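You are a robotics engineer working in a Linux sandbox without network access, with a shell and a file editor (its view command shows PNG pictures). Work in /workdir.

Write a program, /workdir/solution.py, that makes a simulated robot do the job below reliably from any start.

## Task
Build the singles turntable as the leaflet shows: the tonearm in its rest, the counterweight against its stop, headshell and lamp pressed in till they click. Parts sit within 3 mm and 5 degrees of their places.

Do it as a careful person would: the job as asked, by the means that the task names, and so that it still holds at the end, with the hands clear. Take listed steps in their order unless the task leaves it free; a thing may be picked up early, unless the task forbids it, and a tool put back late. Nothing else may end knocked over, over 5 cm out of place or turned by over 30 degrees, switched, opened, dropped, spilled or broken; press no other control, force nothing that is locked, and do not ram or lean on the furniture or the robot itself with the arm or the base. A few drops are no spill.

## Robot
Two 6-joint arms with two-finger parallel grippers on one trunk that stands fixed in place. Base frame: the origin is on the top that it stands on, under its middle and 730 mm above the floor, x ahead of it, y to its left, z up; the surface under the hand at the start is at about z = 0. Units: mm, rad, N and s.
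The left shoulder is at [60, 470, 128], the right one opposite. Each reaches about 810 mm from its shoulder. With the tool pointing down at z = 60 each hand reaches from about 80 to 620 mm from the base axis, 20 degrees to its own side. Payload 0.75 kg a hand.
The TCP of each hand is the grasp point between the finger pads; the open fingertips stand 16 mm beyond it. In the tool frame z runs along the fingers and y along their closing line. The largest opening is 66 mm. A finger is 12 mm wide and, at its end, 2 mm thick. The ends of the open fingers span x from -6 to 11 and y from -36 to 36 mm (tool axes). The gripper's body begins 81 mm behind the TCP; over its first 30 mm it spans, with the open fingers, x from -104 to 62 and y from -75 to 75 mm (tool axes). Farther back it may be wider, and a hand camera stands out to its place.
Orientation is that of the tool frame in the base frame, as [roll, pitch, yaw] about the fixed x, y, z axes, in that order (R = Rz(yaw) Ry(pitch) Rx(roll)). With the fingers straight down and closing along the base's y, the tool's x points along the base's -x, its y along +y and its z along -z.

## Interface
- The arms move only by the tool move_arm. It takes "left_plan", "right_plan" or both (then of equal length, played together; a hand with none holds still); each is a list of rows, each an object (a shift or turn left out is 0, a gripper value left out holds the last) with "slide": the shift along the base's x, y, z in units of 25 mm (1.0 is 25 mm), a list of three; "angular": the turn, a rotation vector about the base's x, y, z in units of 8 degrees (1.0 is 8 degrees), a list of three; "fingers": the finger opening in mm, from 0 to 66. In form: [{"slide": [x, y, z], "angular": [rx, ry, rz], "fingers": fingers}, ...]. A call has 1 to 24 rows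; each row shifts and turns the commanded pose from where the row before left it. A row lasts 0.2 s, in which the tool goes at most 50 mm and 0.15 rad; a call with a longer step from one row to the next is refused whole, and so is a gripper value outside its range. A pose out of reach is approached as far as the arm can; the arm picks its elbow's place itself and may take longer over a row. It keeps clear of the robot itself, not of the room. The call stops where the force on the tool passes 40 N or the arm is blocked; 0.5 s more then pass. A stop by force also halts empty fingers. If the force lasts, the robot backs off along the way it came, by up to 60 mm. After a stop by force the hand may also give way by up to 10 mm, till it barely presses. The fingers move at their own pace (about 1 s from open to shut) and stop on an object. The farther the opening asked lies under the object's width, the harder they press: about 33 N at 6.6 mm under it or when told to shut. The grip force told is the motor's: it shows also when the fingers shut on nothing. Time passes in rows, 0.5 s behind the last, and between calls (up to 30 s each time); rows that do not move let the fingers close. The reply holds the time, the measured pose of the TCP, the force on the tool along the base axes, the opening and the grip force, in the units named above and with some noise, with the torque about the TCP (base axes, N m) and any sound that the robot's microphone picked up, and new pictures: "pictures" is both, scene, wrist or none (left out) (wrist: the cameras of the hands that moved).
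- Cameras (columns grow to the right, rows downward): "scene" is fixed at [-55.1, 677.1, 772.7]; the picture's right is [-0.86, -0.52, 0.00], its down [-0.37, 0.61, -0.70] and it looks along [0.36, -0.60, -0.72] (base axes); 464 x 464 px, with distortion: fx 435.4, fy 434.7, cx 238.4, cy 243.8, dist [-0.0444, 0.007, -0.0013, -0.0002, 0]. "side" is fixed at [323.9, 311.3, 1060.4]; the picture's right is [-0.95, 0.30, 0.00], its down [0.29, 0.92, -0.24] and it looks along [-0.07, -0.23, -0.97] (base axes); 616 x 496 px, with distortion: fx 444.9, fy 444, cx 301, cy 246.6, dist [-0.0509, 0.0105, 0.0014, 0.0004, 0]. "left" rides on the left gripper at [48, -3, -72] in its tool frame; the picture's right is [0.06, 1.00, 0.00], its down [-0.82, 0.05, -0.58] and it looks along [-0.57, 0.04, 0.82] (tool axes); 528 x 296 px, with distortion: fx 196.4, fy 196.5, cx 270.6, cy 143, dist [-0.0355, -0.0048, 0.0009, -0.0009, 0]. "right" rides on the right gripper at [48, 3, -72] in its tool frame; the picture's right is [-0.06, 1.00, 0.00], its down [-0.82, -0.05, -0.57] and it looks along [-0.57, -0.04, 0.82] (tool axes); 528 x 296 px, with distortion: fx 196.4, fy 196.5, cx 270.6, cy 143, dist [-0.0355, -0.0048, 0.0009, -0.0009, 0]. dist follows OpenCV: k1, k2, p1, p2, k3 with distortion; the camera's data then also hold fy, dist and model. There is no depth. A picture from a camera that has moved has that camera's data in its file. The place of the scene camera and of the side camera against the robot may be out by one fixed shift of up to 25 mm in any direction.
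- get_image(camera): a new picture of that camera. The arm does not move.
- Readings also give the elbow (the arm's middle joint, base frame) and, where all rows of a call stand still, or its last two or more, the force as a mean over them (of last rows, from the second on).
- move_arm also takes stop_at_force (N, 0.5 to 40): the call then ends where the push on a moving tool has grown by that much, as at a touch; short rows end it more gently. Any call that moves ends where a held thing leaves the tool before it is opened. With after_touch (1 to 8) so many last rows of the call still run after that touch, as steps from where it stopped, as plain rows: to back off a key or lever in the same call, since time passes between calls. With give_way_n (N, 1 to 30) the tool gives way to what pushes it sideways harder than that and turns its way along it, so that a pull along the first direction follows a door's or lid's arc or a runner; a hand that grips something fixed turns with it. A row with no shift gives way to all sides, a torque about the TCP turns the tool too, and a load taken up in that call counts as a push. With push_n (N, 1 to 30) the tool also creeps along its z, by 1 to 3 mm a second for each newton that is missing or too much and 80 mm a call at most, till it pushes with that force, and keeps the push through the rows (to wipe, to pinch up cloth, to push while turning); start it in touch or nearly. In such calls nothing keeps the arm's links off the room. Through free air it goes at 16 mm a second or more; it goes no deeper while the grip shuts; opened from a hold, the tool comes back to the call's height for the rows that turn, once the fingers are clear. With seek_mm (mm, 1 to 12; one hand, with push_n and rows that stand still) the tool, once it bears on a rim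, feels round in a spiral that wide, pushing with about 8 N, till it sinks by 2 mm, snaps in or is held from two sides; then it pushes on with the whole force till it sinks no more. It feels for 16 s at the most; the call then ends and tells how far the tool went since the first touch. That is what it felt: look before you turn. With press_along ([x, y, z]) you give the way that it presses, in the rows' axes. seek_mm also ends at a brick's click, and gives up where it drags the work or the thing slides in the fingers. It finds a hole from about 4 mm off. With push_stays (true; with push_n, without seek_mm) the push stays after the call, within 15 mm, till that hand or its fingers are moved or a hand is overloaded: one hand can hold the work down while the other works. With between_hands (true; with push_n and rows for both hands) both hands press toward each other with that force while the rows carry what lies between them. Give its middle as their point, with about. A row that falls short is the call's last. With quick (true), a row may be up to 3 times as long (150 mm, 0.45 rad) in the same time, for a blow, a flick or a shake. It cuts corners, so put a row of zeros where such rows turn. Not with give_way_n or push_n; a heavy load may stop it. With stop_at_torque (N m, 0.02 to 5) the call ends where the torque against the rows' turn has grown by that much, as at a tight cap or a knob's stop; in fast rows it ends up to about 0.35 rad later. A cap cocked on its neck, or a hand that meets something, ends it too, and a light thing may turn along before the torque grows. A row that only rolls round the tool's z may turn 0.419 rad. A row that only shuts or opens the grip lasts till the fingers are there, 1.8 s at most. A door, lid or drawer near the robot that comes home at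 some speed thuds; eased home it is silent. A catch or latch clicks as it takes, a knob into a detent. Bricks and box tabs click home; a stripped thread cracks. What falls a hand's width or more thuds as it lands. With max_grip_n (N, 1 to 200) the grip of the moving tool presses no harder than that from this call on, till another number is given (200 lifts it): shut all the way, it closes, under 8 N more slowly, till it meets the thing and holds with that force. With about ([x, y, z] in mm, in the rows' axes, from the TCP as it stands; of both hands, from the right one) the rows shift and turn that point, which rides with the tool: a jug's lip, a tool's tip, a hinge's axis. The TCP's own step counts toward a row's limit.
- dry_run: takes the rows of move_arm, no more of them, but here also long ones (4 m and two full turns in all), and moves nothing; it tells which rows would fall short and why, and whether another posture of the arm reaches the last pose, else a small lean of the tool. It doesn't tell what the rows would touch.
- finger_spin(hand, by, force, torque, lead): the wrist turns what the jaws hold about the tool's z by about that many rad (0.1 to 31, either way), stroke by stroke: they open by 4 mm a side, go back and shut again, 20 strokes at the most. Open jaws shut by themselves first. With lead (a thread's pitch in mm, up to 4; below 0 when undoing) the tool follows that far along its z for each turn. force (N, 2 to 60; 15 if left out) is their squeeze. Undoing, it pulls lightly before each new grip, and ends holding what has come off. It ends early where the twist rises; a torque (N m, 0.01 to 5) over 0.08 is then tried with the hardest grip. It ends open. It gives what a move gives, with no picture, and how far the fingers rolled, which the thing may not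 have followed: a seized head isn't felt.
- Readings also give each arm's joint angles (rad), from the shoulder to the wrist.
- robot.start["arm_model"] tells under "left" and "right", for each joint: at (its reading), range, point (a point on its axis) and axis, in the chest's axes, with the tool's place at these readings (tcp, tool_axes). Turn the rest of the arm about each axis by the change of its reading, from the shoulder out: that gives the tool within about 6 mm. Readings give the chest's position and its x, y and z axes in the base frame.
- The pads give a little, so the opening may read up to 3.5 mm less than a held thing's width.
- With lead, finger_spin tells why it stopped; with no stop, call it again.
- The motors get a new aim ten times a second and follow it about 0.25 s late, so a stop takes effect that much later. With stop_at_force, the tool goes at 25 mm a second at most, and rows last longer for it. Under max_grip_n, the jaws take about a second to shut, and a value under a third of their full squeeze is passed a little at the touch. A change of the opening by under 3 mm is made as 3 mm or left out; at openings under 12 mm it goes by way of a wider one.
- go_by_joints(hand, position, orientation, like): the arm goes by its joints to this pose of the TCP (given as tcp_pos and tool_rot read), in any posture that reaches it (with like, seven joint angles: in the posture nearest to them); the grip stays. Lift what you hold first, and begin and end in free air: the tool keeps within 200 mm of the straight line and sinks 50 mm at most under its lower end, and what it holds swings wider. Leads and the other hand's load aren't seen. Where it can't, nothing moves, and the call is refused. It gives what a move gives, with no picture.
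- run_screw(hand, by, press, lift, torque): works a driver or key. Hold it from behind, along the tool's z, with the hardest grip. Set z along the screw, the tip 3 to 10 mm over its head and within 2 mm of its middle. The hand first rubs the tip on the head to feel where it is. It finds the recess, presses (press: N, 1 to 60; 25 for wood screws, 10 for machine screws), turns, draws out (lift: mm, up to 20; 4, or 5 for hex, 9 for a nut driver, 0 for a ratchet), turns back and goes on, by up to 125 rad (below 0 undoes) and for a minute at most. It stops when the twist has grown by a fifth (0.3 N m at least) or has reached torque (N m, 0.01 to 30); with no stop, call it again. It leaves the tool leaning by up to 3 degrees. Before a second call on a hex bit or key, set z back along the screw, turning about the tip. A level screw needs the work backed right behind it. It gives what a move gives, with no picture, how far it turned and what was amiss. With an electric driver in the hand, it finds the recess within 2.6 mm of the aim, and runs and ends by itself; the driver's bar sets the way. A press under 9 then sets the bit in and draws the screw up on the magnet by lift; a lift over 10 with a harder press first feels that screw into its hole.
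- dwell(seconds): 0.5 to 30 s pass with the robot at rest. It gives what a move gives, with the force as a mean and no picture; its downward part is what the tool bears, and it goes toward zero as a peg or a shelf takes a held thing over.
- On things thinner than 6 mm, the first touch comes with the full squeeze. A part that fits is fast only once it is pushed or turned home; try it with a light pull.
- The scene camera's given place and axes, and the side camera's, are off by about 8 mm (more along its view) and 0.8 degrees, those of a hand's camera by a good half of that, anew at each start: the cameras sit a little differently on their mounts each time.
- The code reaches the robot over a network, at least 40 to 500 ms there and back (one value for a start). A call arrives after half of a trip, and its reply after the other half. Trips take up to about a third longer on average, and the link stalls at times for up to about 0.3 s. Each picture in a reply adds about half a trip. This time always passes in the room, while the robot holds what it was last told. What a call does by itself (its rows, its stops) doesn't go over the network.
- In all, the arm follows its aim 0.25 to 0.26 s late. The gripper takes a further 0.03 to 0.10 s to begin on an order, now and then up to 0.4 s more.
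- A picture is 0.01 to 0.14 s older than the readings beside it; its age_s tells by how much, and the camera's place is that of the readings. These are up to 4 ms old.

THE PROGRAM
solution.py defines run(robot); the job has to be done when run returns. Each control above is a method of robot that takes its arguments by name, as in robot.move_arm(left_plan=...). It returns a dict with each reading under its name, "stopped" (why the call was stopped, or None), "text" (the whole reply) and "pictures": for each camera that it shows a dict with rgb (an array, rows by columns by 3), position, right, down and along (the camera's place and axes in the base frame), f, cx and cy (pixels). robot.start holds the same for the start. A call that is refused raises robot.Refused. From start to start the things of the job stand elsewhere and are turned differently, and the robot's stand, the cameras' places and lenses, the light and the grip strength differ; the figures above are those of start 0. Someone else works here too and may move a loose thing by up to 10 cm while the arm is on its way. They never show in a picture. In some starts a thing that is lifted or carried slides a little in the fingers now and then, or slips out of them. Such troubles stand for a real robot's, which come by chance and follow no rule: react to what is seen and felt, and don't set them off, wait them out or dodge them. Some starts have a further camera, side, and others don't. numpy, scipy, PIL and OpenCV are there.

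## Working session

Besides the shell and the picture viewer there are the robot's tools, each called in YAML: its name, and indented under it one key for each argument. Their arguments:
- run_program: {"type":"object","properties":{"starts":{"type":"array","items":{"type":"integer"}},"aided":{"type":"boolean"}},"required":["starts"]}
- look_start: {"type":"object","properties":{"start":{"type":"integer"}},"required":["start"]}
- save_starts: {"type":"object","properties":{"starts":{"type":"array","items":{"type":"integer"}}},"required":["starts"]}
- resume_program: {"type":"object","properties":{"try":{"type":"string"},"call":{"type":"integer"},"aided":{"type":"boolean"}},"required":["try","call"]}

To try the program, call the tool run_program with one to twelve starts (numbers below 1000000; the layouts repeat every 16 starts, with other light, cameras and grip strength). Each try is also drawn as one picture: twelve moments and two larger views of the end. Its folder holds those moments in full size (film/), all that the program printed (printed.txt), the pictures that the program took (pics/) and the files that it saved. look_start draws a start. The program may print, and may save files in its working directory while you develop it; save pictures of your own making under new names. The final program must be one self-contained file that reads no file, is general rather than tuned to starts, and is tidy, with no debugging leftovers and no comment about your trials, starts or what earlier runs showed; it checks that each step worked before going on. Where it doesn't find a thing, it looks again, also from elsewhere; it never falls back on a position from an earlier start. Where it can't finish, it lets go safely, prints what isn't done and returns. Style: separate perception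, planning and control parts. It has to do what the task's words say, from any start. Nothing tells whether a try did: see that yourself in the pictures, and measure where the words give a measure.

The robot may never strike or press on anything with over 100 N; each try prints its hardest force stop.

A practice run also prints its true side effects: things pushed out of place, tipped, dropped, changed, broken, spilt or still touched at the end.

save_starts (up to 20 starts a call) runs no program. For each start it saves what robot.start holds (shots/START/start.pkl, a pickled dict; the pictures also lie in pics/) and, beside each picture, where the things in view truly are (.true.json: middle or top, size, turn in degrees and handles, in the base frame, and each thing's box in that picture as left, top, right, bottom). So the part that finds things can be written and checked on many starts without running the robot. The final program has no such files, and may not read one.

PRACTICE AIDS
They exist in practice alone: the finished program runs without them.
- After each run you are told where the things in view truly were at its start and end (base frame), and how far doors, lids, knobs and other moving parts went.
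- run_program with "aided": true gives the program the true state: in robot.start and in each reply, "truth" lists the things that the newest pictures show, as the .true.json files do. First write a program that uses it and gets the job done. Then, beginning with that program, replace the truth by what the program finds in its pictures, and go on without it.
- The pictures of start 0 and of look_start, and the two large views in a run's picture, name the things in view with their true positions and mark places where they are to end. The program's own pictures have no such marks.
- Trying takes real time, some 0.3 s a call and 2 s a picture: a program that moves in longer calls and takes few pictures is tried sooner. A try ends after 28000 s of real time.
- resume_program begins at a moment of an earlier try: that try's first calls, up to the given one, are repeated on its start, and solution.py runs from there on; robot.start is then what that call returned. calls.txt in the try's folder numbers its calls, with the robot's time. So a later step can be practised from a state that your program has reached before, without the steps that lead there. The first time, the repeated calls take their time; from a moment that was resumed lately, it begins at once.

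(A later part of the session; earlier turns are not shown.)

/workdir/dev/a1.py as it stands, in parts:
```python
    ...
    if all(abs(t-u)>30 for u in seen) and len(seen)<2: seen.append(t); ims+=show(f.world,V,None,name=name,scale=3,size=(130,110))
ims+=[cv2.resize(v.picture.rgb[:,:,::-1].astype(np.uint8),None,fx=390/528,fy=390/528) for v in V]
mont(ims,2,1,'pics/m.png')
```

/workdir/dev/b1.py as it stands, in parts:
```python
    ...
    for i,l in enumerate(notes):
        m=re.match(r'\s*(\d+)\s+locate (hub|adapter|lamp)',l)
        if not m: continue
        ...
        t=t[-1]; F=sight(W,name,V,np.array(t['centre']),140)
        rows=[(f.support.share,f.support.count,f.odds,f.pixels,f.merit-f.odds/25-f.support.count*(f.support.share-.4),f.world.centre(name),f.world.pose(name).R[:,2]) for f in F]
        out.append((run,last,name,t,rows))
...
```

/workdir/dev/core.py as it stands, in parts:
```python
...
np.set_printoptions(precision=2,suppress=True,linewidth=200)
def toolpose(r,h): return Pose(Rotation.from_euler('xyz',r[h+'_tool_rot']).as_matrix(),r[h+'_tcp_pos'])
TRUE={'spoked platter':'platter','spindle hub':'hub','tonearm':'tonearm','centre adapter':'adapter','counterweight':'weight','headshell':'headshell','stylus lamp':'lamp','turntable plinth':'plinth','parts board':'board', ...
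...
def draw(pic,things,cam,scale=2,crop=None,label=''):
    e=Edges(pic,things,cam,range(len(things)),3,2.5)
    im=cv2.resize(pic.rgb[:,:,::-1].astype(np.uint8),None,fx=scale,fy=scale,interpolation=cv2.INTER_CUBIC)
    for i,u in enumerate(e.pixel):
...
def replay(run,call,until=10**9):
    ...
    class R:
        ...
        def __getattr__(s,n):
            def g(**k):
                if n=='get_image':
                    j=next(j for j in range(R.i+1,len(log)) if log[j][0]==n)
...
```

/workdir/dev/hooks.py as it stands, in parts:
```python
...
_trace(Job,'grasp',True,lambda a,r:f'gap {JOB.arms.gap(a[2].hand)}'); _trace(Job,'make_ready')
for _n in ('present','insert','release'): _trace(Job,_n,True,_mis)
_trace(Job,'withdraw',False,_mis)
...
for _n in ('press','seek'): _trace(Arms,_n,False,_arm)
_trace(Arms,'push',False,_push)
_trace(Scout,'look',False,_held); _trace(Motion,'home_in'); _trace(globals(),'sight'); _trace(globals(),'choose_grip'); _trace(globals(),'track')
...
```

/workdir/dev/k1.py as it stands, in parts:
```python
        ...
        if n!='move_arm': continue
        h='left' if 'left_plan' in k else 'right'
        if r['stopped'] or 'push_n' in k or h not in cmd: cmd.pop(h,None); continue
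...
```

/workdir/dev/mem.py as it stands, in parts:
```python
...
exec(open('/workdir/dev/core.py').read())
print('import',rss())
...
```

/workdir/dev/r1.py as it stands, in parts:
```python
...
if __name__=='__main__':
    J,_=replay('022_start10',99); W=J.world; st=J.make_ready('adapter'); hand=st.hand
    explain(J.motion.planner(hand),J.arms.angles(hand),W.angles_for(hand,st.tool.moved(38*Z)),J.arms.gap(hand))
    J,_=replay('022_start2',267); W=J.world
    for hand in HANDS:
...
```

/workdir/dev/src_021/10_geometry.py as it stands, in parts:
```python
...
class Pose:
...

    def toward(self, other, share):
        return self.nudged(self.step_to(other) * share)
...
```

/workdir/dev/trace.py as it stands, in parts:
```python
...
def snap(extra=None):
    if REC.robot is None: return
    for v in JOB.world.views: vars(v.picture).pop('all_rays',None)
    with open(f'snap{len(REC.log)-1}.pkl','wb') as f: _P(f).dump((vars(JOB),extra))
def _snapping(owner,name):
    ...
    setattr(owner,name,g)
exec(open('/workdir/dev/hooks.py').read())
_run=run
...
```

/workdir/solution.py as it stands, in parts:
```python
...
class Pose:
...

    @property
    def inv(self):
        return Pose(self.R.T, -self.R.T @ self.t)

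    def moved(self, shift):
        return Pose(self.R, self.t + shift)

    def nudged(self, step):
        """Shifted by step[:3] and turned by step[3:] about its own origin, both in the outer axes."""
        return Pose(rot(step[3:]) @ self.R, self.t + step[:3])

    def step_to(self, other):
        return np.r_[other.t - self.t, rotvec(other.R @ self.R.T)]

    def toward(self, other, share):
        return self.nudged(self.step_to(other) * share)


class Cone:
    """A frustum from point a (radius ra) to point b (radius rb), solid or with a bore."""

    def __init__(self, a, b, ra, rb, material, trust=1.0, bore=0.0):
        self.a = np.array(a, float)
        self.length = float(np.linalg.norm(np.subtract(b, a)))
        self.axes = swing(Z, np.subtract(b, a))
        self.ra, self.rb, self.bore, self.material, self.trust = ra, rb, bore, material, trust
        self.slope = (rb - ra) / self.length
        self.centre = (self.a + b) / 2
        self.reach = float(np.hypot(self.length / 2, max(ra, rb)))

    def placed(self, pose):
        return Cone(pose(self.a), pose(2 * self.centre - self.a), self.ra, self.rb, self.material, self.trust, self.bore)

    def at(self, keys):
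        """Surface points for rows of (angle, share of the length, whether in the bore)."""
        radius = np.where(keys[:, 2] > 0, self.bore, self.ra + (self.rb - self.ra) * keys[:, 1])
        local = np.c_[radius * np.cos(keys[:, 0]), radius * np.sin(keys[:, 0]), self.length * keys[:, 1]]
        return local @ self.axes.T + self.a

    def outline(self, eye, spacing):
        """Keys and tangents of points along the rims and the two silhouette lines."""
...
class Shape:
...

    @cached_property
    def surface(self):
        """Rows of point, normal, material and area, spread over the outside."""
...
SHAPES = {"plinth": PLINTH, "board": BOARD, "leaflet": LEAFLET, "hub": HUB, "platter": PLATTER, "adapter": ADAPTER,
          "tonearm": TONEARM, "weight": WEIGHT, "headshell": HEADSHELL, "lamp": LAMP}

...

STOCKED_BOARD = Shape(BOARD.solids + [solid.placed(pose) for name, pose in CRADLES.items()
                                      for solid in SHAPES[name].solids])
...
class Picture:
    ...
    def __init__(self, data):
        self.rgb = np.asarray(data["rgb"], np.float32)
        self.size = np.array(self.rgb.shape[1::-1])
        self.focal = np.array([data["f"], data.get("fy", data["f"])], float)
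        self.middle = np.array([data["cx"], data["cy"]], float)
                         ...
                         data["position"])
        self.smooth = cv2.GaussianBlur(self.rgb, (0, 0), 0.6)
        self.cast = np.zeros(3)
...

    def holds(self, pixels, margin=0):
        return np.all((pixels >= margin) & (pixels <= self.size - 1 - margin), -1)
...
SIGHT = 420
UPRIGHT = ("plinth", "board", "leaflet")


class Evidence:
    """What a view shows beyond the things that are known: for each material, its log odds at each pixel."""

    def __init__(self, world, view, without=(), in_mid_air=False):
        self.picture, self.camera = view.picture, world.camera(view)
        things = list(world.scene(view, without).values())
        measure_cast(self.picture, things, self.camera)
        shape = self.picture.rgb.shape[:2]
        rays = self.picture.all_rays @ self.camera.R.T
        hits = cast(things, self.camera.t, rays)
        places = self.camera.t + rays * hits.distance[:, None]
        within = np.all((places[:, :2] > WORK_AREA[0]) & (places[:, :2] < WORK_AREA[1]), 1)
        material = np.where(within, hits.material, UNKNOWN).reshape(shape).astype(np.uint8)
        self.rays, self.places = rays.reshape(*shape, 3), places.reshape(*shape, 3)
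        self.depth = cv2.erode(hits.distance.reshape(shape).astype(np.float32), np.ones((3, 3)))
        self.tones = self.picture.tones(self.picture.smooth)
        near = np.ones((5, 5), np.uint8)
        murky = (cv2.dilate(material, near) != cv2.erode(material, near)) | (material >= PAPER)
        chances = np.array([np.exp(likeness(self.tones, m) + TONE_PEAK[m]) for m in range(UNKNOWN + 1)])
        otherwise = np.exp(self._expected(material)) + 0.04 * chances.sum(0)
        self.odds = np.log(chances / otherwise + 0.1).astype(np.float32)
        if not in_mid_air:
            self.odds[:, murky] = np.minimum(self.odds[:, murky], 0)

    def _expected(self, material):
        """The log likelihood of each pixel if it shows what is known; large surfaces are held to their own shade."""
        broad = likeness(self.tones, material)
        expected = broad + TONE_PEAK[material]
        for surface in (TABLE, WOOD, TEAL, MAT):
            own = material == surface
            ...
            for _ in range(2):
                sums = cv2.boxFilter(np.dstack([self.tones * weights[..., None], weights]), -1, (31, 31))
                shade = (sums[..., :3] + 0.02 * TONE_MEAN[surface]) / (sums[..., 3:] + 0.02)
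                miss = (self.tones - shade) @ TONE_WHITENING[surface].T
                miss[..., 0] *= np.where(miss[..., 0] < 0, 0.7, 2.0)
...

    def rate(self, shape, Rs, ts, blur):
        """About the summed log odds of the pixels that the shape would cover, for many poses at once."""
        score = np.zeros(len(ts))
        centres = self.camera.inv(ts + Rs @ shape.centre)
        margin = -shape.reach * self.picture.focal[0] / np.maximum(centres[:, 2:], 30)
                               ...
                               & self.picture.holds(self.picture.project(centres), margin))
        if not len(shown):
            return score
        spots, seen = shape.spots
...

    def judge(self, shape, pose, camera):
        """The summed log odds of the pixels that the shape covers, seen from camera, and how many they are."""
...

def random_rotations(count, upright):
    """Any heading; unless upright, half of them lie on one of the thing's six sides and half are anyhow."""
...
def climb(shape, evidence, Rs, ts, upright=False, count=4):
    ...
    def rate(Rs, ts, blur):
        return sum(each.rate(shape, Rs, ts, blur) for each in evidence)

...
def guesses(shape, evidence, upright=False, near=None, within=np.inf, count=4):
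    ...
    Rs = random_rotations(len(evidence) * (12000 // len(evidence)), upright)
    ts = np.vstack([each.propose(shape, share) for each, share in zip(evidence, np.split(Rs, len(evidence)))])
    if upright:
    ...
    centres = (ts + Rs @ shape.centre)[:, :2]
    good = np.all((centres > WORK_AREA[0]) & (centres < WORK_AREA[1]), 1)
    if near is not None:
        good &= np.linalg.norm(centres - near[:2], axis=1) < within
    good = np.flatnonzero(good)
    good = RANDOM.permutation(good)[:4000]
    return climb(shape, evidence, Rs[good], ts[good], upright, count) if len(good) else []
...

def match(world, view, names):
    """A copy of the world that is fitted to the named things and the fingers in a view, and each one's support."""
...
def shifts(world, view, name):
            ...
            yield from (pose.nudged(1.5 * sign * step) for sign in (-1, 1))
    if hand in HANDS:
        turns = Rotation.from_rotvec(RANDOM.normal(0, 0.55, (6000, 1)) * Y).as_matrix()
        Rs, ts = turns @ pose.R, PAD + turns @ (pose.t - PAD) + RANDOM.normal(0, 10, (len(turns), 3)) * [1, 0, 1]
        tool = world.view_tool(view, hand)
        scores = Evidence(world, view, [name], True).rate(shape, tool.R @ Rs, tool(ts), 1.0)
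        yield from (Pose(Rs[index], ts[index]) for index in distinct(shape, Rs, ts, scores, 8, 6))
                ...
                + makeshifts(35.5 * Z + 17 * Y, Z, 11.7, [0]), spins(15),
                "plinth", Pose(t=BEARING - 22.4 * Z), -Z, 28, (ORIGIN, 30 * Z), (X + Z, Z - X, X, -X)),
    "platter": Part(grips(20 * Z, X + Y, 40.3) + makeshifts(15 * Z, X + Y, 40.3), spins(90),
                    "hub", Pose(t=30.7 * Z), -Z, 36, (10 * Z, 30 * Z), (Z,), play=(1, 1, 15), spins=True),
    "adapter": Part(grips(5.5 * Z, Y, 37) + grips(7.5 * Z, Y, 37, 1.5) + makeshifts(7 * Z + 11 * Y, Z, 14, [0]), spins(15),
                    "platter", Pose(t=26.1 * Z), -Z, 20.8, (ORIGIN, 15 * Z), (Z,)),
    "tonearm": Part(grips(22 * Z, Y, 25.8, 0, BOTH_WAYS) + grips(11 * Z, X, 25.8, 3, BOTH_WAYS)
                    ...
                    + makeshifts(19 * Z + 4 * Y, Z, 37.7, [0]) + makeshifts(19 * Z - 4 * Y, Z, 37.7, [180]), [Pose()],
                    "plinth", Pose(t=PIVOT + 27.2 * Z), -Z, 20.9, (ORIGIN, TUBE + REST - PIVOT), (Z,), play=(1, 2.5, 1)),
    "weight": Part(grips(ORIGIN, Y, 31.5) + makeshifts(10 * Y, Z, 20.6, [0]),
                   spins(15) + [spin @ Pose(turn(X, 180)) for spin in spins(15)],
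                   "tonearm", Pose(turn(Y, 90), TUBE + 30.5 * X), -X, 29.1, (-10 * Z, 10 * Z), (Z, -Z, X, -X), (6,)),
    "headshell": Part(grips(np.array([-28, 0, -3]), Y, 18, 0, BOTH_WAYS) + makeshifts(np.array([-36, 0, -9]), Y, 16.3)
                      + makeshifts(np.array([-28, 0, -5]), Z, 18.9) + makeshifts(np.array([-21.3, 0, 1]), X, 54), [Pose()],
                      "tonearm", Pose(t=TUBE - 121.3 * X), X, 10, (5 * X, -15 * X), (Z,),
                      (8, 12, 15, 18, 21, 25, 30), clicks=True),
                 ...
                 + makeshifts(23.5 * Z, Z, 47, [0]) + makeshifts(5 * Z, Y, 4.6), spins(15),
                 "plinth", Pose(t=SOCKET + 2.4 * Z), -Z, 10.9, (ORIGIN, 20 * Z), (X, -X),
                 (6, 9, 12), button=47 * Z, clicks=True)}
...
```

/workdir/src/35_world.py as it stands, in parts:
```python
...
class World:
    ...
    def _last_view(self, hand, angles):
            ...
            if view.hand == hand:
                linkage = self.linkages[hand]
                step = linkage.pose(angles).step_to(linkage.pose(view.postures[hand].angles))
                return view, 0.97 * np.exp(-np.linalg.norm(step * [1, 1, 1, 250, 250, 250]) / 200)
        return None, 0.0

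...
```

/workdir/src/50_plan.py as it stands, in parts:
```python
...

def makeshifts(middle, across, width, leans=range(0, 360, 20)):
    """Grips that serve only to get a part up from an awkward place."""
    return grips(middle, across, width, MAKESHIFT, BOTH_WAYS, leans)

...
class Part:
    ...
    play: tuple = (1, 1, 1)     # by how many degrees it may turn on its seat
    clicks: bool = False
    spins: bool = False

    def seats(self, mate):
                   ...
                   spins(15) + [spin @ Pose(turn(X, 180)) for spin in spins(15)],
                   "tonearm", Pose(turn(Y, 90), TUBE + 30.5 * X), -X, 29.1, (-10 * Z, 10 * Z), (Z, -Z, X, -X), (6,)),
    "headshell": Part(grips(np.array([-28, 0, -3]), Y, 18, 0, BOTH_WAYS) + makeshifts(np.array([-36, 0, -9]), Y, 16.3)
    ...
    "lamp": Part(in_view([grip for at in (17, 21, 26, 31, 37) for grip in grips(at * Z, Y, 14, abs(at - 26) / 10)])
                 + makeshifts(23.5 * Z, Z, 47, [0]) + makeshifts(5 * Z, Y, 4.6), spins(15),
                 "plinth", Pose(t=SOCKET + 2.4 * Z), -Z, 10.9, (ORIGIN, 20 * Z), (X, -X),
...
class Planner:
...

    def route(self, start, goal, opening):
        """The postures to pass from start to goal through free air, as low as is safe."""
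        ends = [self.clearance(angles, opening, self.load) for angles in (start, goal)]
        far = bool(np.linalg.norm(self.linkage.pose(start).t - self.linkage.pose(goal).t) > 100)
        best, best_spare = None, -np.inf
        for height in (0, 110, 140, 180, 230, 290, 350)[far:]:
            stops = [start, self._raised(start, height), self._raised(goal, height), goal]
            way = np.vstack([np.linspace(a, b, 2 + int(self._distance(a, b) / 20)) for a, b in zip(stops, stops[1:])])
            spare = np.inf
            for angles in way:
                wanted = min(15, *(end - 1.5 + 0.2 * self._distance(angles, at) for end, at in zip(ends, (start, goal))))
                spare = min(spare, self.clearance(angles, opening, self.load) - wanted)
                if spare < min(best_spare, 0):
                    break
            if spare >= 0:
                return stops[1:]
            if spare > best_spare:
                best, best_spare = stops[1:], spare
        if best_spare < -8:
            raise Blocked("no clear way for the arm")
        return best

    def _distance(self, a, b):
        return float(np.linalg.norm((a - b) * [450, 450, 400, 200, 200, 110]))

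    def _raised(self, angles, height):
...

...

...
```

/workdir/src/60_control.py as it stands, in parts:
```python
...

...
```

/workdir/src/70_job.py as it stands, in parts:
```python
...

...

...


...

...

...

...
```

```bash
cd /workdir && export OMP_NUM_THREADS=1 OPENBLAS_NUM_THREADS=1 && cp -r src dev/src_022 && cp solution.py dev/sol_022.py && cat dev/ed.py && python - <<'E'
import sys; sys.path.insert(0,'dev')
from ed import *
between('40','class Evidence:','    def _expected(','''class Evidence:
    """What a view shows beyond the things that are known: the log odds of each of a shape's materials at each pixel."""

    def __init__(self, world, view, shape, without=(), in_mid_air=False):
        self.shape, self.picture, self.camera = shape, view.picture, world.camera(view)
        things = list(world.scene(view, without).values())
        measure_cast(self.picture, things, self.camera)
        self.rays = np.zeros(self.picture.smooth.shape, np.float32)
        self.distance, material = self.rays[..., 0].copy(), np.zeros(self.rays.shape[:2], np.uint8)
        for rows in np.array_split(np.arange(len(material)), 6):
            rays = self.picture.rays(np.dstack(np.meshgrid(np.arange(material.shape[1]), rows))) @ self.camera.R.T
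            hits = cast(things, self.camera.t, rays.reshape(-1, 3))
            within = in_work_area(self.camera.t + rays.reshape(-1, 3) * hits.distance[:, None])
            self.rays[rows], self.distance[rows] = rays, hits.distance.reshape(len(rows), -1)
            material[rows] = np.where(within, hits.material, UNKNOWN).reshape(len(rows), -1)
        self.depth = cv2.erode(self.distance, np.ones((3, 3)))
        tones, near = self.picture.tones(self.picture.smooth), np.ones((5, 5), np.uint8)
        murky = (cv2.dilate(material, near) != cv2.erode(material, near)) | (material >= PAPER)

        def chance(kind):
            return np.exp(likeness(tones, kind) + TONE_PEAK[kind])

        otherwise = np.exp(self._expected(tones, material)) + 0.04 * sum(map(chance, range(UNKNOWN + 1)))
        most = np.where(murky & (not in_mid_air), 0, np.inf)
        self.odds = {kind: np.minimum(np.log(chance(kind) / otherwise + 0.1), most).astype(np.float32)
                     for kind in {solid.material for solid in shape.solids} - set(NONDESCRIPT)}

    @staticmethod
''')
sub('40','''    def _expected(self, material):''','''    def _expected(tones, material):''')
sub('40','''        broad = likeness(self.tones, material)
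''','''        broad = np.vstack([likeness(*rows) for rows in zip(np.array_split(tones, 6), np.array_split(material, 6))])
''')
sub('40','np.dstack([self.tones * weights','np.dstack([tones * weights')
sub('40','miss = (self.tones - shade)','miss = (tones - shade)')
sub('40','''    def rate(self, shape, Rs, ts, blur):
        """About the summed log odds of the pixels that the shape would cover, for many poses at once."""
        score = np.zeros(len(ts))
''','''    def rate(self, Rs, ts, blur):
        """About the summed log odds of the pixels that the shape would cover, for many poses at once."""
        shape, score = self.shape, np.zeros(len(ts))
''')
between('40','        if not len(shown):\n            return score','    def judge(','''        odds = {kind: cv2.GaussianBlur(cv2.dilate(each, np.ones((3, 3))) if blur > 1.2 else each, (0, 0), blur)
                for kind, each in self.odds.items() if len(shown)}
        for first in range(0, len(shown), 400):
            some = shown[first:first + 400]
            score[some] = self._cover(odds, self.camera.R.T @ Rs[some], self.camera.inv(ts[some]))
        return score

    def _cover(self, odds, Rs, ts):
        """The odds summed over the spots that face the camera, for poses in its frame."""
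        spots, seen = self.shape.spots
        points = spots[:, :3].astype(np.float32) @ Rs.astype(np.float32).transpose(0, 2, 1) + ts.astype(np.float32)[:, None]
        eyes = -np.einsum("nij,ni->nj", Rs, ts)
        facing = (eyes @ spots[:, 3:6].T - (spots[:, :3] * spots[:, 3:6]).sum(1)).clip(0)
        area = spots[0, 7] * facing * self.picture.focal[0] ** 2 / np.maximum(points[..., 2], 30) ** 3
        area *= seen[((eyes - self.shape.centre) @ Shape.SIDES.T).argmax(1)] & (points[..., 2] > 30)
        pixels = self.picture.project(points).astype(np.float32)
        area *= cv2.remap(self.depth, pixels, None, cv2.INTER_NEAREST) > np.linalg.norm(points, axis=-1) - 8
        score = 0
        for kind in np.unique(spots[:, 6]).astype(int):
            own = spots[:, 6] == kind
            score += (cv2.remap(odds[kind], np.ascontiguousarray(pixels[:, own]), None, cv2.INTER_LINEAR) * area[:, own]).sum(1)
        return score

''')
between('40','    def judge(','def random_rotations','''    def judge(self, pose, camera):
        """The summed log odds of the pixels that the shape covers, seen from camera, and how many they are."""
        pose = self.camera @ camera.inv @ pose
        offset = pose(self.shape.centre) - self.camera.t
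        near = self.rays @ offset > np.sqrt(max(offset @ offset - self.shape.reach ** 2, 0))
        hits = cast([(self.shape.solids, pose)], self.camera.t, self.rays[near].astype(float))
        shown = (hits.owner == 0) & (hits.distance < self.depth[near] + 4)
        odds = np.hstack([each[near][shown & (hits.material == kind)] for kind, each in self.odds.items()])
        return np.array([odds.sum(), len(odds)], float)

    def propose(self, Rs):
        """For each rotation a place that lays a spot of the shape on a likely pixel, about as if it rested there."""
        spots = self.shape.spots[0]
        picked = spots[RANDOM.integers(len(spots), size=len(Rs))]
        ts = np.full((len(Rs), 3), np.nan)
        lowest = (Rs[:, 2].astype(np.float32) @ spots[:, :3].T.astype(np.float32)).min(1)
        for kind in np.unique(picked[:, 6]).astype(int):
            own = np.flatnonzero(picked[:, 6] == kind)
            chance = cv2.GaussianBlur(self.odds[kind], (0, 0), 1.2).clip(0).ravel().astype(float) ** 2
            if chance.sum() > 1:
                pixels = RANDOM.choice(len(chance), len(own), p=chance / chance.sum())
                rays = self.rays.reshape(-1, 3)[pixels]
                behind = self.camera.t[2] + rays[:, 2] * self.distance.ravel()[pixels]
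                offsets = np.einsum("nij,nj->ni", Rs[own], picked[own, :3])
                floor = np.where(RANDOM.random(len(own)) < 0.6, behind, RANDOM.choice([0, 16, DECK], len(own)))
                way = (floor + offsets[:, 2] - lowest[own] - self.camera.t[2]) / np.minimum(rays[:, 2], -0.1)
                ts[own] = self.camera.t + rays * way[:, None] - offsets
        return ts


''')
sub('40','''UPRIGHT = ("plinth", "board", "leaflet")

''','''UPRIGHT = ("plinth", "board", "leaflet")


def in_work_area(points):
    return np.all((points[:, :2] > WORK_AREA[0]) & (points[:, :2] < WORK_AREA[1]), 1)

''')
sub('40','each.rate(shape, Rs, ts, blur)','each.rate(Rs, ts, blur)')
sub('40','each.propose(shape, share)','each.propose(share)')
sub('40','''    good = np.all((centres > WORK_AREA[0]) & (centres < WORK_AREA[1]), 1)
''','''    good = in_work_area(centres)
''')
sub('40','''    good = np.flatnonzero(good)
    good = RANDOM.permutation(good)[:4000]''','''    good = RANDOM.permutation(np.flatnonzero(good))[:4000]''')
between('40','    @property\n    def promising','def match(','''    @property
    def promising(self):
        return self.sound or self.merit > 2 and self.odds > 0

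    @property
    def sound(self):
        """Whether both the colours and the edges speak for it, or many of the edges do."""
        share, count = self.support.share, self.support.count
        return share > 0.4 and self.odds > 0.1 * self.pixels > 0 or share > 0.56 and count > 60


def seat_in(world, name):
    """The pose that a part has on its mate, as a list; that is empty while the mate is not known to stand."""
    mate, seat = SEATS.get(name, (None, None))
    return [world.pose(mate) @ seat] if mate in world.standing() else []


def weigh(world, name, pose, views, evidence, rounds):
    """Try a pose of a thing that stands free: fit it to the views in a copy of the world, and rate the result."""
    world, shape = world.copy(), SHAPES[name]
    if name in UPRIGHT:
        world.put(name, pose, SLIDING, share=2.5)
    else:
        world.put(name, pose, TUMBLING)
    support = world.fit(views, [name], rounds)[name]
    pose = world.mean[name]
    odds, pixels = sum(each.judge(pose, world.camera(view)) for each, view in zip(evidence, views))
    gap = min([height_over_table(shape, pose)]
              + [gap_between((shape, pose), other) for other in world.standing(world.family(name)).values()])
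    if any(np.linalg.norm(seat(shape.centre) - pose(shape.centre)) < 25 for seat in seat_in(world, name)):
        gap = max(gap, 0)
    merit = max(odds, -0.2 * pixels) / 50 + support.count * (support.share - 0.4) - min(max(abs(gap) - 1, 0) ** 2, 40)
    return Sighting(world, support, odds, pixels, merit)


def flipped(name, pose):
    middle = Pose(t=BULK[name] * Z)
    return pose @ middle @ Pose(turn(X, 180)) @ middle.inv


def sight(world, name, views, near=None, within=np.inf, rounds=NEAR):
    """The likely poses of a thing that stands free somewhere in the views, the likeliest first."""
    shape = STOCKED_BOARD if name == "board" and name not in world.parent else SHAPES[name]
    evidence = [Evidence(world, view, shape, world.family(name)) for view in views]
    poses = guesses(shape, evidence, name in UPRIGHT, near, within)
    if name == "platter":
        poses = poses[:2] + guesses(shape, evidence, True, near, within, count=2)
    if name in world.parent:
        poses.append(world.pose(name))
    poses += [seat for seat in seat_in(world, name) if near is not None and np.linalg.norm(seat(shape.centre) - near) < 60]
    found = [weigh(world, name, pose, views, evidence, rounds) for pose in poses]
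    for _ in range(2 if found and name in BULK else 0):
        best = max(found, key=lambda each: each.merit).world.pose(name)
        level = Pose(swing(best.R[:, 2], np.sign(best.R[2, 2]) * Z))
        middle = Pose(t=best(BULK[name] * Z))
        for pose in (flipped(name, best), middle @ level @ middle.inv @ best):
            found.append(weigh(world, name, pose, views, evidence, rounds))
    return sorted(found, key=lambda each: -each.merit)


def is_in_doubt(name, found):
    """Whether the likeliest sighting of a part has a close rival that lies the other way round."""
    axis = found[0].world.pose(name).R[:, 2]
    return name != "weight" and any(each.merit > found[0].merit - 10 and each.world.pose(name).R[:, 2] @ axis < 0
                                    for each in found)


''')
sub('40','''    if hand in HANDS:
        turns =''','''    if name in BULK:
        yield flipped(name, pose)
    if hand in HANDS:
        turns =''')
sub('40','Evidence(world, view, [name], True).rate(shape, tool.R','Evidence(world, view, shape, [name], True).rate(tool.R')
sub('30','''        self.rgb = np.asarray(data["rgb"], np.float32)
        self.size = np.array(self.rgb.shape[1::-1])
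''','''        self.rgb = np.asarray(data["rgb"])
        self.size = np.array(self.rgb.shape[1::-1])
''')
sub('30','cv2.GaussianBlur(self.rgb, (0, 0), 0.6)','cv2.GaussianBlur(self.rgb.astype(np.float32), (0, 0), 0.6)')
between('30','    @cached_property\n    def all_rays','    def holds','')
sub('20','''STOCKED_BOARD =''','''# What each part goes onto, and its pose in that thing's frame when it sits there.
SEATS = {"hub": ("plinth", Pose(t=BEARING - 22.4 * Z)),
         "platter": ("hub", Pose(t=30.7 * Z)),
         "adapter": ("platter", Pose(t=26.1 * Z)),
         "tonearm": ("plinth", Pose(t=PIVOT + 27.2 * Z)),
         "weight": ("tonearm", Pose(turn(Y, 90), TUBE + 30.5 * X)),
         "headshell": ("tonearm", Pose(t=TUBE - 121.3 * X)),
         "lamp": ("plinth", Pose(t=SOCKET + 2.4 * Z))}

STOCKED_BOARD =''')
for n,t in (('hub','"plinth", Pose(t=BEARING - 22.4 * Z)'),('platter','"hub", Pose(t=30.7 * Z)'),('adapter','"platter", Pose(t=26.1 * Z)'),('tonearm','"plinth", Pose(t=PIVOT + 27.2 * Z)'),('weight','"tonearm", Pose(turn(Y, 90), TUBE + 30.5 * X)'),('headshell','"tonearm", Pose(t=TUBE - 121.3 * X)'),('lamp','"plinth", Pose(t=SOCKET + 2.4 * Z)')):
    sub('50',t,f'*SEATS["{n}"]')
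E
python dev/mem.py 022_start0
```

```text
def sub(f,a,b,n=1):
    f=f if '/' in f else __import__('glob').glob(f'/workdir/src/{f}*')[0]
    s=open(f).read(); assert s.count(a)>=1,(f,a); assert n!=1 or s.count(a)==1,(f,a,s.count(a)); open(f,'w').write(s.replace(a,b))
def between(f,a,b,new):
    f=f if '/' in f else __import__('glob').glob(f'/workdir/src/{f}*')[0]
    s=open(f).read(); assert s.count(a)==1,(a,s.count(a)); i=s.index(a); j=s.index(b,i+1) if b else len(s); open(f,'w').write(s[:i]+new+s[j:])
import (119, 119)
log (134, 171)
plinth (223, 260) 8.1s [(5627, np.float64(0.74)), (5627, np.float64(0.74)), (5627, np.float64(0.74))] [326.99 102.73  53.35]
board (222, 260) 6.3s [(2758, np.float64(0.74)), (2757, np.float64(0.73)), (1566, np.float64(0.37))] [ 349.51 -235.44   30.  ]
leaflet (225, 260) 5.7s [(968, np.float64(0.69)), (967, np.float64(0.68)), (684, np.float64(0.3))] [599.08 167.52 132.5 ]
platter (225, 260) 5.0s [(200, np.float64(0.8)), (198, np.float64(0.8)), (131, np.float64(0.76))] [339.13 436.5   12.2 ]
hub (221, 260) 4.7s [(203, np.float64(0.78)), (203, np.float64(0.78)), (203, np.float64(0.78))] [ 505.09 -238.9    38.89]
adapter (225, 260) 4.7s [(77, np.float64(0.66)), (77, np.float64(0.66)), (70, np.float64(0.66))] [161.81  -7.81   7.8 ]
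lamp (228, 260) 4.6s [(73, np.float64(0.7)), (68, np.float64(0.68)), (66, np.float64(0.65))] [ 326.13 -229.5    23.23]
end (228, 260)
```

```bash
cd /workdir && export OMP_NUM_THREADS=1 OPENBLAS_NUM_THREADS=1 && python - <<'E'
import sys; sys.path.insert(0,'dev')
from ed import *
sub('30','''        self.rgb = np.asarray(data["rgb"])
        self.size = np.array(self.rgb.shape[1::-1])
''','''        self.smooth = cv2.GaussianBlur(np.asarray(data["rgb"], np.float32), (0, 0), 0.6)
        self.size = np.array(self.smooth.shape[1::-1])
''')
sub('30','''        self.smooth = cv2.GaussianBlur(self.rgb.astype(np.float32), (0, 0), 0.6)
''','')
sub('dev/core.py','pic.rgb[','pic.smooth[')
sub('dev/a1.py','picture.rgb[','picture.smooth[')
sub('dev/trace.py',"    for v in JOB.world.views: vars(v.picture).pop('all_rays',None)\n",'')
between('40','def is_in_doubt','def match(','''def is_in_doubt(name, found):
    """Whether the likeliest sighting of a round part has a close rival that lies the other way round."""
    axis = found[0].world.pose(name).R[:, 2]
    return name in BULK and any(each.merit > found[0].merit - 10 and each.world.pose(name).R[:, 2] @ axis < 0
                                for each in found)


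''')
between('50','    def route(self','    def _distance(','''    def route(self, start, goal, opening):
        """The postures to pass from start to goal through free air: as low as is safe, else by some detour."""
        ends = [(angles, self.clearance(angles, opening, self.load)) for angles in (start, goal)]

        def spare(stops, least):
            """The clearance on a way beyond what is wanted, which is less near the ends; exact only down to least."""
            found = np.inf
            for a, b in itertools.pairwise(stops):
                for angles in np.linspace(a, b, 2 + int(self._distance(a, b) / 20)):
                    wanted = min(15, *(clear - 1.5 + 0.2 * self._distance(angles, end) for end, clear in ends))
                    found = min(found, self.clearance(angles, opening, self.load) - wanted)
                    if found < least:
                        return found
            return found

        far = bool(np.linalg.norm(self.linkage.pose(start).t - self.linkage.pose(goal).t) > 100)
        best, best_spare = None, -7
        for height in (0, 110, 140, 180, 230, 290, 350)[far:]:
            stops = [start, self._raised(start, height), self._raised(goal, height), goal]
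            found = spare(stops, best_spare)
            if found >= 0:
                return stops[1:]
            if found > best_spare:
                best, best_spare = stops, found
        if best_spare < -3:
            best = self._detour(start, goal, lambda a, b: spare([a, b], -2) > -2) or best
        if not best:
            raise Blocked("no clear way for the arm")
        return best[1:]

    def _detour(self, start, goal, is_clear):
        """A way found by growing random clear steps from both ends till they meet, with its corners cut; or None."""
        trees, anchors = ([[start]], [[goal]]), np.array([start, goal, home(self.world, self.hand)])
        for attempt in range(900):
            own, other = trees[attempt % 2], trees[1 - attempt % 2]
            target = RANDOM.dirichlet((0.4, 0.4, 0.3)) @ anchors + RANDOM.normal([0, -0.1, 0, 0, 0, 0], [0.25] * 5 + [0.6])
            path = min(own, key=lambda path: self._distance(path[-1], target))
            step = path[-1] + (target - path[-1]) * min(RANDOM.uniform(30, 120) / self._distance(path[-1], target), 1)
            if self.linkage.room(step) > 0.04 and is_clear(step, path[-1]):
                own.append(path + [step])
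                rest = min(other, key=lambda path: self._distance(path[-1], step))
                if is_clear(rest[-1], step):
                    return cut_corners((own[-1] + rest[::-1])[::1 if own is trees[0] else -1], is_clear)
        return None

''')
sub('50','''def lean_cost(tool):''','''def cut_corners(stops, is_clear):
    """A way without the stops that it can do without."""
    if len(stops) < 3:
        return stops
    onward = next((index for index in range(len(stops) - 1, 1, -1) if is_clear(stops[0], stops[index])), 1)
    return stops[:1] + cut_corners(stops[onward:], is_clear)


def lean_cost(tool):''')
E
cat > dev/r2.py <<'E'
from r1 import *
def t(P,a,b,op):
    for k in range(3):
        t0=time.time()
        try: r=P.route(a,b,op); w=np.vstack([np.linspace(x,y,2+int(P._distance(x,y)/5)) for x,y in zip([a]+r,r)]); print(len(r),f'{time.time()-t0:.1f}s',min(P.clearance(x,op,P.load) for x in w).__round__(1),[P.linkage.pose(x).t.round() for x in r])
        except Blocked: print('blocked',time.time()-t0)
J,_=replay('022_start10',99); W=J.world; st=J.make_ready('adapter'); hand=st.hand
t(J.motion.planner(hand),J.arms.angles(hand),W.angles_for(hand,st.tool.moved(38*Z)),J.arms.gap(hand))
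t(J.motion.planner(hand),J.arms.angles(hand),home(W,hand),J.arms.gap(hand))
J,_=replay('022_start2',267); W=J.world; hand='right'; st=Planner(W,hand).poking('lamp')
t(J.motion.planner(hand),J.arms.angles(hand),W.angles_for(hand,st.tool.moved(40*Z)),J.arms.gap(hand))
E
python dev/r2.py
```

```text
2 0.4s 4.7 [array([173., -40., 156.]), array([240., 142., 138.])]
2 0.3s 4.7 [array([170.,  77., 210.]), array([240., 142., 138.])]
2 0.3s 4.7 [array([208., 121., 164.]), array([240., 142., 138.])]
2 0.2s 4.7 [array([ 151., -113.,  108.]), array([290., 470., 238.])]
2 0.4s 4.7 [array([290., 508., 244.]), array([290., 470., 238.])]
2 0.3s 4.7 [array([119., -95.,  92.]), array([290., 470., 238.])]
4 0.4s 10.4 [array([ 136., -117.,  125.]), array([ 169., -134.,  159.]), array([ 276., -202.,  233.]), array([181., -80., 154.])]
3 0.9s 10.4 [array([ 135., -130.,  137.]), array([ 221., -189.,  168.]), array([181., -80., 154.])]
3 0.7s 10.4 [array([ 136., -147.,  118.]), array([ 213., -149.,  255.]), array([181., -80., 154.])]
```

```bash
cd /workdir && export OMP_NUM_THREADS=1 OPENBLAS_NUM_THREADS=1 && python - <<'E'
import sys; sys.path.insert(0,'dev')
from core import *
log,_=load_rec('022_start12'); print([(i,log[i][2]['right_finger_gap']) for i in range(232,236)])
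E
W=150 dev/m.sh 022_start1 260 300 'lamp' 'plinth|=track' | head -24; W=150 dev/m.sh 022_start11 215 250 'lamp' 'plinth|=track' | head -24
```

```text
[(232, 22.4), (233, 13.5), (234, 22.4), (235, 22.4)]
 260 =look right
 260 =sight lamp [m228 s0.74/155 o1.8] [m228 s0.71/165 o1.8] [m146 s0.49/178 o1.2]
 260 =locate lamp [205.3 -124.8 24.1] t91.3 t-e [0.7 -0.2 -1.1] t90
 260 =sits lamp False aside 205.7 short -44.1 t91.3 [205.3 -124.8 24.1] t91.3 t-e [0.7 -0.2 -1.1] t90
 260 take lamp
 260 =choose_grip lamp <right w4.6 d11 lean10 op23 c1.6> 74s
 260 grasp lamp
 263 =look right lamp69/67
 265 =look right lamp69/92
 266 =home_in right 0.57
 267 =grasp lamp [-2.8 0. 9.4] gap 4.8
 269 =look right lamp71/93 | held [-0.8 -0. 8.8] ax [56.9 0.5 6.6] gap 4.8 | [208.2 -124.3 70.1] t86.6 t-e [0.8 0.3 -2.1] t89
 269 =take lamp [208.2 -124.3 70.1] t86.6 t-e [0.8 0.3 -2.1] t89
 269 hand_over lamp
 273 =look right lamp72/89 | held [-0.7 -0.1 8.4] ax [57. 0.4 6. ] gap 4.8 | [343.8 15.7 221. ] t38.1 t-e [1.2 1.3 -3. ] t42
 273 grasp lamp
 277 =look left lamp78/66
 279 =look left lamp63/96
 282 =home_in left 0.52
 283 =grasp lamp [13. 0. 32.7] gap 13.7
 286 =look left lamp43/102 | held [13.8 -0.2 31.5] ax [-18.7 0.5 -54.2] gap 13.7 | [345.2 21.2 219.8] t42.8 t-e [1.8 -4.2 -1.8] t42
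 286 =hand_over lamp [345.2 21.2 219.8] t42.8 t-e [1.8 -4.2 -1.8] t42
 286 =make_ready lamp <left w14 d4 lean19 op32 c0.8> 35s
 286 present lamp
 215 =look right
 215 =sight lamp [m105 s0.65/145 o0.8] [m103 s0.63/144 o0.8] [m52 s0.50/145 o0.4]
 215 =locate lamp [272.1 -194.3 7.2] t90.1 t-e [1.9 1.3 -0.2] t90
 215 =sits lamp False aside 230.0 short -60.8 t90.2 [272.1 -194.3 7.2] t90.1 t-e [1.9 1.3 -0.2] t90
 215 take lamp
 215 =choose_grip lamp <right w47 d13 lean0 op65 c1.3> 57s
 215 grasp lamp
 218 =look right lamp54/72
 220 =look right lamp56/89
 222 =home_in right 0.56 5s
 223 =grasp lamp [2.6 23.5 11.3] gap 45.9
 225 =look right lamp71/115 | held [2.9 23.5 10.1] ax [0. -57.3 0.3] gap 45.9 | [271.9 -193.5 54.6] t90.5 t-e [1.1 -0.5 -1.6] t90
 225 =take lamp [271.9 -193.5 54.6] t90.5 t-e [1.1 -0.5 -1.6] t90
 225 hand_over lamp
 229 =look right lamp65/74 | held [3.2 23.4 12.6] ax [-0.1 -57.3 -0.1] gap 45.9 | [349.6 12.5 217.4] t38.5 t-e [-1.6 3.5 -2.4] t38
 229 grasp lamp
 233 =look left lamp80/50
 235 =look left lamp67/68
 237 =home_in left 1.11
 238 =grasp lamp [16.7 0. 24.6] gap 13.6
 241 =look left lamp46/93 | held [16.8 0.4 24.4] ax [-36.2 -0.9 -44.4] gap 13.6 | [351.2 17.3 217.1] t38.8 t-e [-1.2 -2.3 -2.1] t38
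 241 =hand_over lamp [351.2 17.3 217.1] t38.8 t-e [-1.2 -2.3 -2.1] t38
 241 =make_ready lamp <left w14 d8 lean39 op32 c4.6> 54s
 241 present lamp
```

```bash
cd /workdir && export OMP_NUM_THREADS=1 OPENBLAS_NUM_THREADS=1 && python - <<'E'
import sys; sys.path.insert(0,'dev')
from ed import *
sub('10','''    def toward(self, other, share):''','''    def apart(self, other, lever=30):
        """How far two poses differ, in mm, with the turn between them taken at so long a lever."""
        return float(np.linalg.norm(self.step_to(other) * np.repeat([1, lever], 3)))

    def toward(self, other, share):''')
sub('35','''                linkage = self.linkages[hand]
                step = linkage.pose(angles).step_to(linkage.pose(view.postures[hand].angles))
                return view, 0.97 * np.exp(-np.linalg.norm(step * [1, 1, 1, 250, 250, 250]) / 200)
''','''                then, now = map(self.linkages[hand].pose, (view.postures[hand].angles, angles))
                return view, 0.97 * np.exp(-now.apart(then, 250) / 200)
''')
sub('50','''def makeshifts(middle, across, width, leans=range(0, 360, 20)):
    """Grips that serve only to get a part up from an awkward place."""
    return grips(middle, across, width, MAKESHIFT, BOTH_WAYS, leans)''','''def makeshifts(middle, across, width, leans=range(0, 360, 20), cost=0):
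    """Grips that serve only to get a part up from an awkward place."""
    return grips(middle, across, width, MAKESHIFT + cost, BOTH_WAYS, leans)''')
sub('50','makeshifts(5 * Z, Y, 4.6)','makeshifts(3.5 * Z, Y, 4.6, cost=3)')
sub('50','''    clicks: bool = False
''','''    clicks: bool = False
    glides: bool = False        # whether it runs level along its mate up to a stop
''')
sub('50','(Z, -Z, X, -X), (6,)),','(Z, -Z, X, -X), glides=True),')
sub('60','''    def shove(self''','''    def advance(self, hand, tool, way):
        """Slide a hand along a way to a pose in short steps, and stop pushing on where it falls behind."""
        while True:
            left = max((tool.t - self.tool(hand).t) @ way - 8, 0)
            self.slide(hand, tool.moved(-left * way), self.SLOW)
            if not left or (tool.t - self.tool(hand).t) @ way > left + 3:
                return

    def shove(self''')
between('70','    def _examine(self','class Job:','''    def _examine(self, name, spot):
        """Look for a thing at a spot and, if it seems to be nearby, there; tell whether it was found."""
        world = self.world
        for _ in range(3):
            world.drop_views()
            views = self.look_around(np.r_[spot[:2], np.clip(spot[2], 10, 110)], [name], 200 if name in UPRIGHT else 70)
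            found = views and sight(world, name, views, spot, 140, FAR if name in UPRIGHT else NEAR)
            if not found or not found[0].promising:
                return False
            spot, last = found[0].world.centre(name), spot
            if np.linalg.norm((spot - last)[:2]) < 30:
                best = self._make_sure(name, views, found)
                if best.sound:
                    world.adopt(best.world)
                return best.sound
        return False

    def _make_sure(self, name, views, found):
        """Add views from further sides while it is in doubt which way round a part lies; return the best sighting."""
        while len(views) < 4 and is_in_doubt(name, found):
            spot = found[0].world.centre(name)
            view = self.look_at(spot, 70, [name], views, [views[0].hand])
            if not view:
                break
            views = views + [view]
            found = sight(self.world, name, views, spot, 40, known=[found[0].world.pose(name)])
        return found[0]


''')
sub('40','def sight(world, name, views, near=None, within=np.inf, rounds=NEAR):','def sight(world, name, views, near=None, within=np.inf, rounds=NEAR, known=()):')
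sub('40','''    if name in world.parent:
        poses.append(world.pose(name))
''','''    poses += list(known) or [world.pose(name)] if name in world.parent else list(known)
''')
sub('40','''    poses += list(known) or [world.pose(name)] if name in world.parent else list(known)
''','''    poses += [*known, world.pose(name)] if name in world.parent else known
''')
sub('70','''            change = np.linalg.norm((planned.step_to(stance.tool) * [1, 1, 1, 30, 30, 30]))
            if support.denies or change > (25 if self.holder(name) else 10):''','''            if support.denies or stance.tool.apart(planned) > (25 if self.holder(name) else 10):''')
sub('70','''        def before(distance):
            stance.tool = nearest_tool(part.seats(world.pose(part.mate)), world.mean[name], stance.tool)
''','''        planned = stance.tool

        def before(distance):
            stance.tool = nearest_tool(part.seats(world.pose(part.mate)), world.mean[name], stance.tool)
            if stance.tool.apart(planned, 60) > 25:
                raise Unable(f"the {name} or its seat has shifted")
''')
sub('70','''part, hand = self.world, self.motion, PARTS[name], stance.hand

        planned = stance.tool
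''','''part, hand = self.world, self.motion, PARTS[name], stance.hand
        planned = stance.tool
''')
sub('70','np.linalg.norm(aimed.step_to(before(distance)) * [1, 1, 1, 30, 30, 30]) < 2','aimed.apart(before(distance)) < 2')
sub('70','''    def look_after_touch(self''','''    def glide(self, name, stance):
        """Slide a presented part along its mate, and leave it lightly pushed against its stop."""
        motion, hand, way = self.motion, stance.hand, self.way(name)
        motion.advance(hand, stance.tool.moved(3 * way), way)
        if self.misfit(name).short > 3:
            self.arms.seek(hand, way, 6)
            self.check_entry(name, hand)
            motion.advance(hand, motion.tool(hand).moved((self.misfit(name).short + 3) * way), way)
        self.check_entry(name, hand)
        if self.misfit(name).short > 5:
            raise Unable(f"the {name} has stuck on its way")

    def look_after_touch(self''')
sub('70','''            self.insert(name, stance)
''','''            (self.glide if part.glides else self.insert)(name, stance)
''')
sub('70','''        motion.shove(hand, motion.tool(hand), way, FINGERTIP, self.POKES)
        if self.arms.clicks > clicks:
            self.clicked.add(name)
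        motion.slide(hand, above(40))
        self.arms.fingers(hand, WIDEST)
        world.loosen(name)
''','''        motion.shove(hand, motion.tool(hand), way, FINGERTIP, self.POKES)
        if self.arms.clicks > clicks:
            self.clicked.add(name)
            self.settle(name)
        motion.slide(hand, above(40))
        self.arms.fingers(hand, WIDEST)
''')
sub('70','''        self.motion.move(hand, stance.tool.moved(25 * Z))
        self.arms.press(hand, -Z, 4, 30)
        pose = self.motion.pose(name)
        self.arms.fingers(hand, stance.opening)
        self.world.put(name, pose, TUMBLING)
        self.motion.back_off(hand)
''','''        self.motion.move(hand, stance.tool.moved(25 * Z))
        self.let_go(name, stance.opening)

    def let_go(self, name, opening):
        """Lower a held part till it bears on what lies under it, and leave it there."""
        hand = self.holder(name)
        for _ in range(8):
            height = self.motion.tool(hand).t[2]
            self.arms.press(hand, -Z, 4, 30)
            if height - self.motion.tool(hand).t[2] < 35:
                break
        pose = self.motion.pose(name)
        self.arms.fingers(hand, opening)
        self.world.put(name, pose, TUMBLING)
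        self.motion.back_off(hand)
''')
sub('70','''            for name in self.world.children(hand):
                self.attempt(self.put_down, name)
''','''            for name in self.world.children(hand):
                if self.attempt(self.put_down, name) and self.holder(name):
                    self.attempt(self.let_go, name, min(self.arms.gap(hand) + 10, WIDEST))
''')
sub('dev/hooks.py',"('present','insert','release')","('present','insert','glide','release')")
sub('dev/hooks.py',"_trace(Arms,'push'","_trace(Motion,'advance',False,lambda a,r:_mis((0,JOB.world.children(a[1])[0]),0)+f' F{a[0].arms.reply[a[1]+\"_ft_force\"]}')\n_trace(Arms,'push'")
E
grep -h "=press.*4N" runs/022_start3/notes.txt | head -3; python - <<'E'
import sys; sys.path.insert(0,'dev')
from core import *
log,_=load_rec('022_start3')
for i in range(157,163): n,k,r=log[i]; print(i,n,{a:(len(b) if 'plan' in a else b) for a,b in k.items() if a not in('like','orientation')},r.get('right_tcp_pos'),r.get('time_s'))
log,_=load_rec('022_start6')
for i,(n,k,r) in enumerate(log):
    if 'push_n' in k: h='left' if 'left_plan' in k else 'right'; p=next(log[j][2] for j in range(i-1,0,-1) if log[j][0]!='get_image'); print(i,len(k[h+'_plan']),round(r['time_s']-p['time_s'],1),np.subtract(r[h+'_tcp_pos'],p[h+'_tcp_pos']))
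E
```

```text
  47   =press left  4N aside 0.9 short -0.4 tilt 0.3 gap 48.0 5s
  86   =press left  4N aside 0.5 short -0.4 tilt 0.3 gap 39.6 8s
 116   =press right  4N aside 2.1 short 0.0 tilt 0.9 gap 35.3 7s
157 move_arm {'left_plan': 2} [283.0, -470.2, 234.8] 443.7
158 move_arm {'right_plan': 24} [159.8, 6.3, 125.0] 450.4
159 move_arm {'right_plan': 6} [113.0, 31.2, 48.7] 452.3
160 move_arm {'right_plan': 17, 'push_n': 4, 'press_along': [-0.0, -0.0, -1.0]} [113.0, 33.0, 28.7] 456.5
161 go_by_joints {'hand': 'right', 'position': [114.13747332174796, 37.152018232885666, 41.28083781836648]} [112.8, 32.9, 28.9] 457.5
162 move_arm {'right_plan': 2} [112.6, 33.0, 29.1] 459.1
48 17 4.3 [  0.4   0.5 -24.7]
79 20 5.4 [ -0.4  -0.2 -36.9]
109 15 4.0 [ -0.5   1.6 -20.7]
136 15 3.9 [ -0.6  -0.3 -21.9]
166 18 4.5 [-31.7  -1.2   2.5]
192 11 3.0 [12.6  1.8 -1. ]
276 11 3.0 [-0.1 -1.  -8.2]
296 9 2.7 [ 0.5  0.  -5.4]
```

```bash
cd /workdir && export OMP_NUM_THREADS=1 OPENBLAS_NUM_THREADS=1 && python - <<'E'
import sys; sys.path.insert(0,'dev')
from ed import *
between('70','    def glide(self','    def look_after_touch(self','''    def glide(self, name, stance):
        """Slide a presented part along its mate, and leave it lightly pushed against its stop."""
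        hand, way = stance.hand, self.way(name)
        for _ in range(3):
            self.motion.advance(hand, self.seating_tool(name, stance).moved(3 * way), way)
            reached = self.misfit(name).short < 2
            if not PARTS[name].has_entered(self.misfit(name)):
                self.arms.seek(hand, way, 6)
            self.check_entry(name, hand)
            if reached:
                return
        if self.misfit(name).short > 5:
            raise Unable(f"the {name} has stuck on its way")

''')
sub('70','''    def present(self, name, stance):''','''    def seating_tool(self, name, stance):
        """Where a stance's tool has to be, by the newest estimate, for its part to sit."""
        return nearest_tool(PARTS[name].seats(self.world.pose(PARTS[name].mate)), self.world.mean[name], stance.tool)

    def present(self, name, stance):''')
sub('70','''            stance.tool = nearest_tool(part.seats(world.pose(part.mate)), world.mean[name], stance.tool)
''','''            stance.tool = self.seating_tool(name, stance)
''')
E
sed -i 's/f.merit-f.odds\/25/f.merit-max(f.odds,-.2*f.pixels)\/50/' dev/b1.py
python - <<'E'
import json; d=json.load(open('/workdir/dev/dims.json')); d['ao0']=4.1; json.dump(d,open('/workdir/dev/dims.json','w'))
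E
sed -i 's/locate (hub|adapter|lamp)/locate (hub|adapter)/' dev/b1.py
(python dev/b1.py dev/b1a.pkl 022_start0 022_start1 022_start2 022_start3 022_start5 & python dev/b1.py dev/b1b.pkl 022_start6 022_start10 022_start11 022_start12 022_start14; wait) 2>&1 | tail; python dev/b2.py | grep -E "adap|start14"
```

```text
start0 87 adap T 0 | s0.73/121 e41 o10809/3877 g-0 t0 | s0.66/108 e28 o10708/3882 g-4 t175 | s0.68/107 e30 o10695/3879 g-6 t176
start0 102 adap T 0 | s0.73/103 e34 o9112/3856 g-0 t1 | s0.64/98 e24 o8780/3877 g-6 t179 | 
start1 90 adap T 0 | s0.63/134 e30 o13860/4947 g-0 t1 | s0.56/131 e21 o13710/4962 g-1 t172 | 
start2 92 adap T 180 | s0.57/125 e21 o11073/4269 g-0 t178 | s0.55/132 e20 o10919/4302 g-6 t2 | 
start3 95 adap T 0 | s0.79/105 e41 o11091/3897 g0 t0 | s0.71/109 e33 o10959/3912 g-7 t173 | 
start5 181 adap T 43 | s0.74/142 e49 o11010/4444 g0 t43 | s0.66/134 e36 o10699/4436 g-0 t136 | 
start6 89 adap T 0 | s0.75/127 e45 o12352/4306 g-0 t0 | s0.69/113 e33 o12144/4304 g-7 t174 | 
start10 85 adap T 0 | s0.62/123 e27 o9889/3960 g0 t0 | s0.55/116 e18 o9889/3948 g-3 t171 | 
start11 92 adap T 0 | s0.77/105 e39 o11649/4052 g-0 t0 | s0.66/121 e32 o11590/4069 g-6 t170 | 
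start12 93 adap T 0 | s0.74/119 e41 o9861/3697 g0 t0 | s0.69/106 e31 o9769/3702 g-3 t176 | 
start14 28 hub T 90 | s0.63/208 e47 o11183/6511 g0 t90 | s0.62/207 e45 o10858/6594 g0 t90 | 
start14 110 adap T 0 | s0.57/126 e21 o11795/4531 g0 t0 | s0.51/113 e13 o11697/4519 g-1 t177 | 
start14 135 adap T 0 | s0.85/83 e37 o5982/2041 g-0 t2 | s0.82/69 e29 o5911/2063 g-1 t169 | 
```

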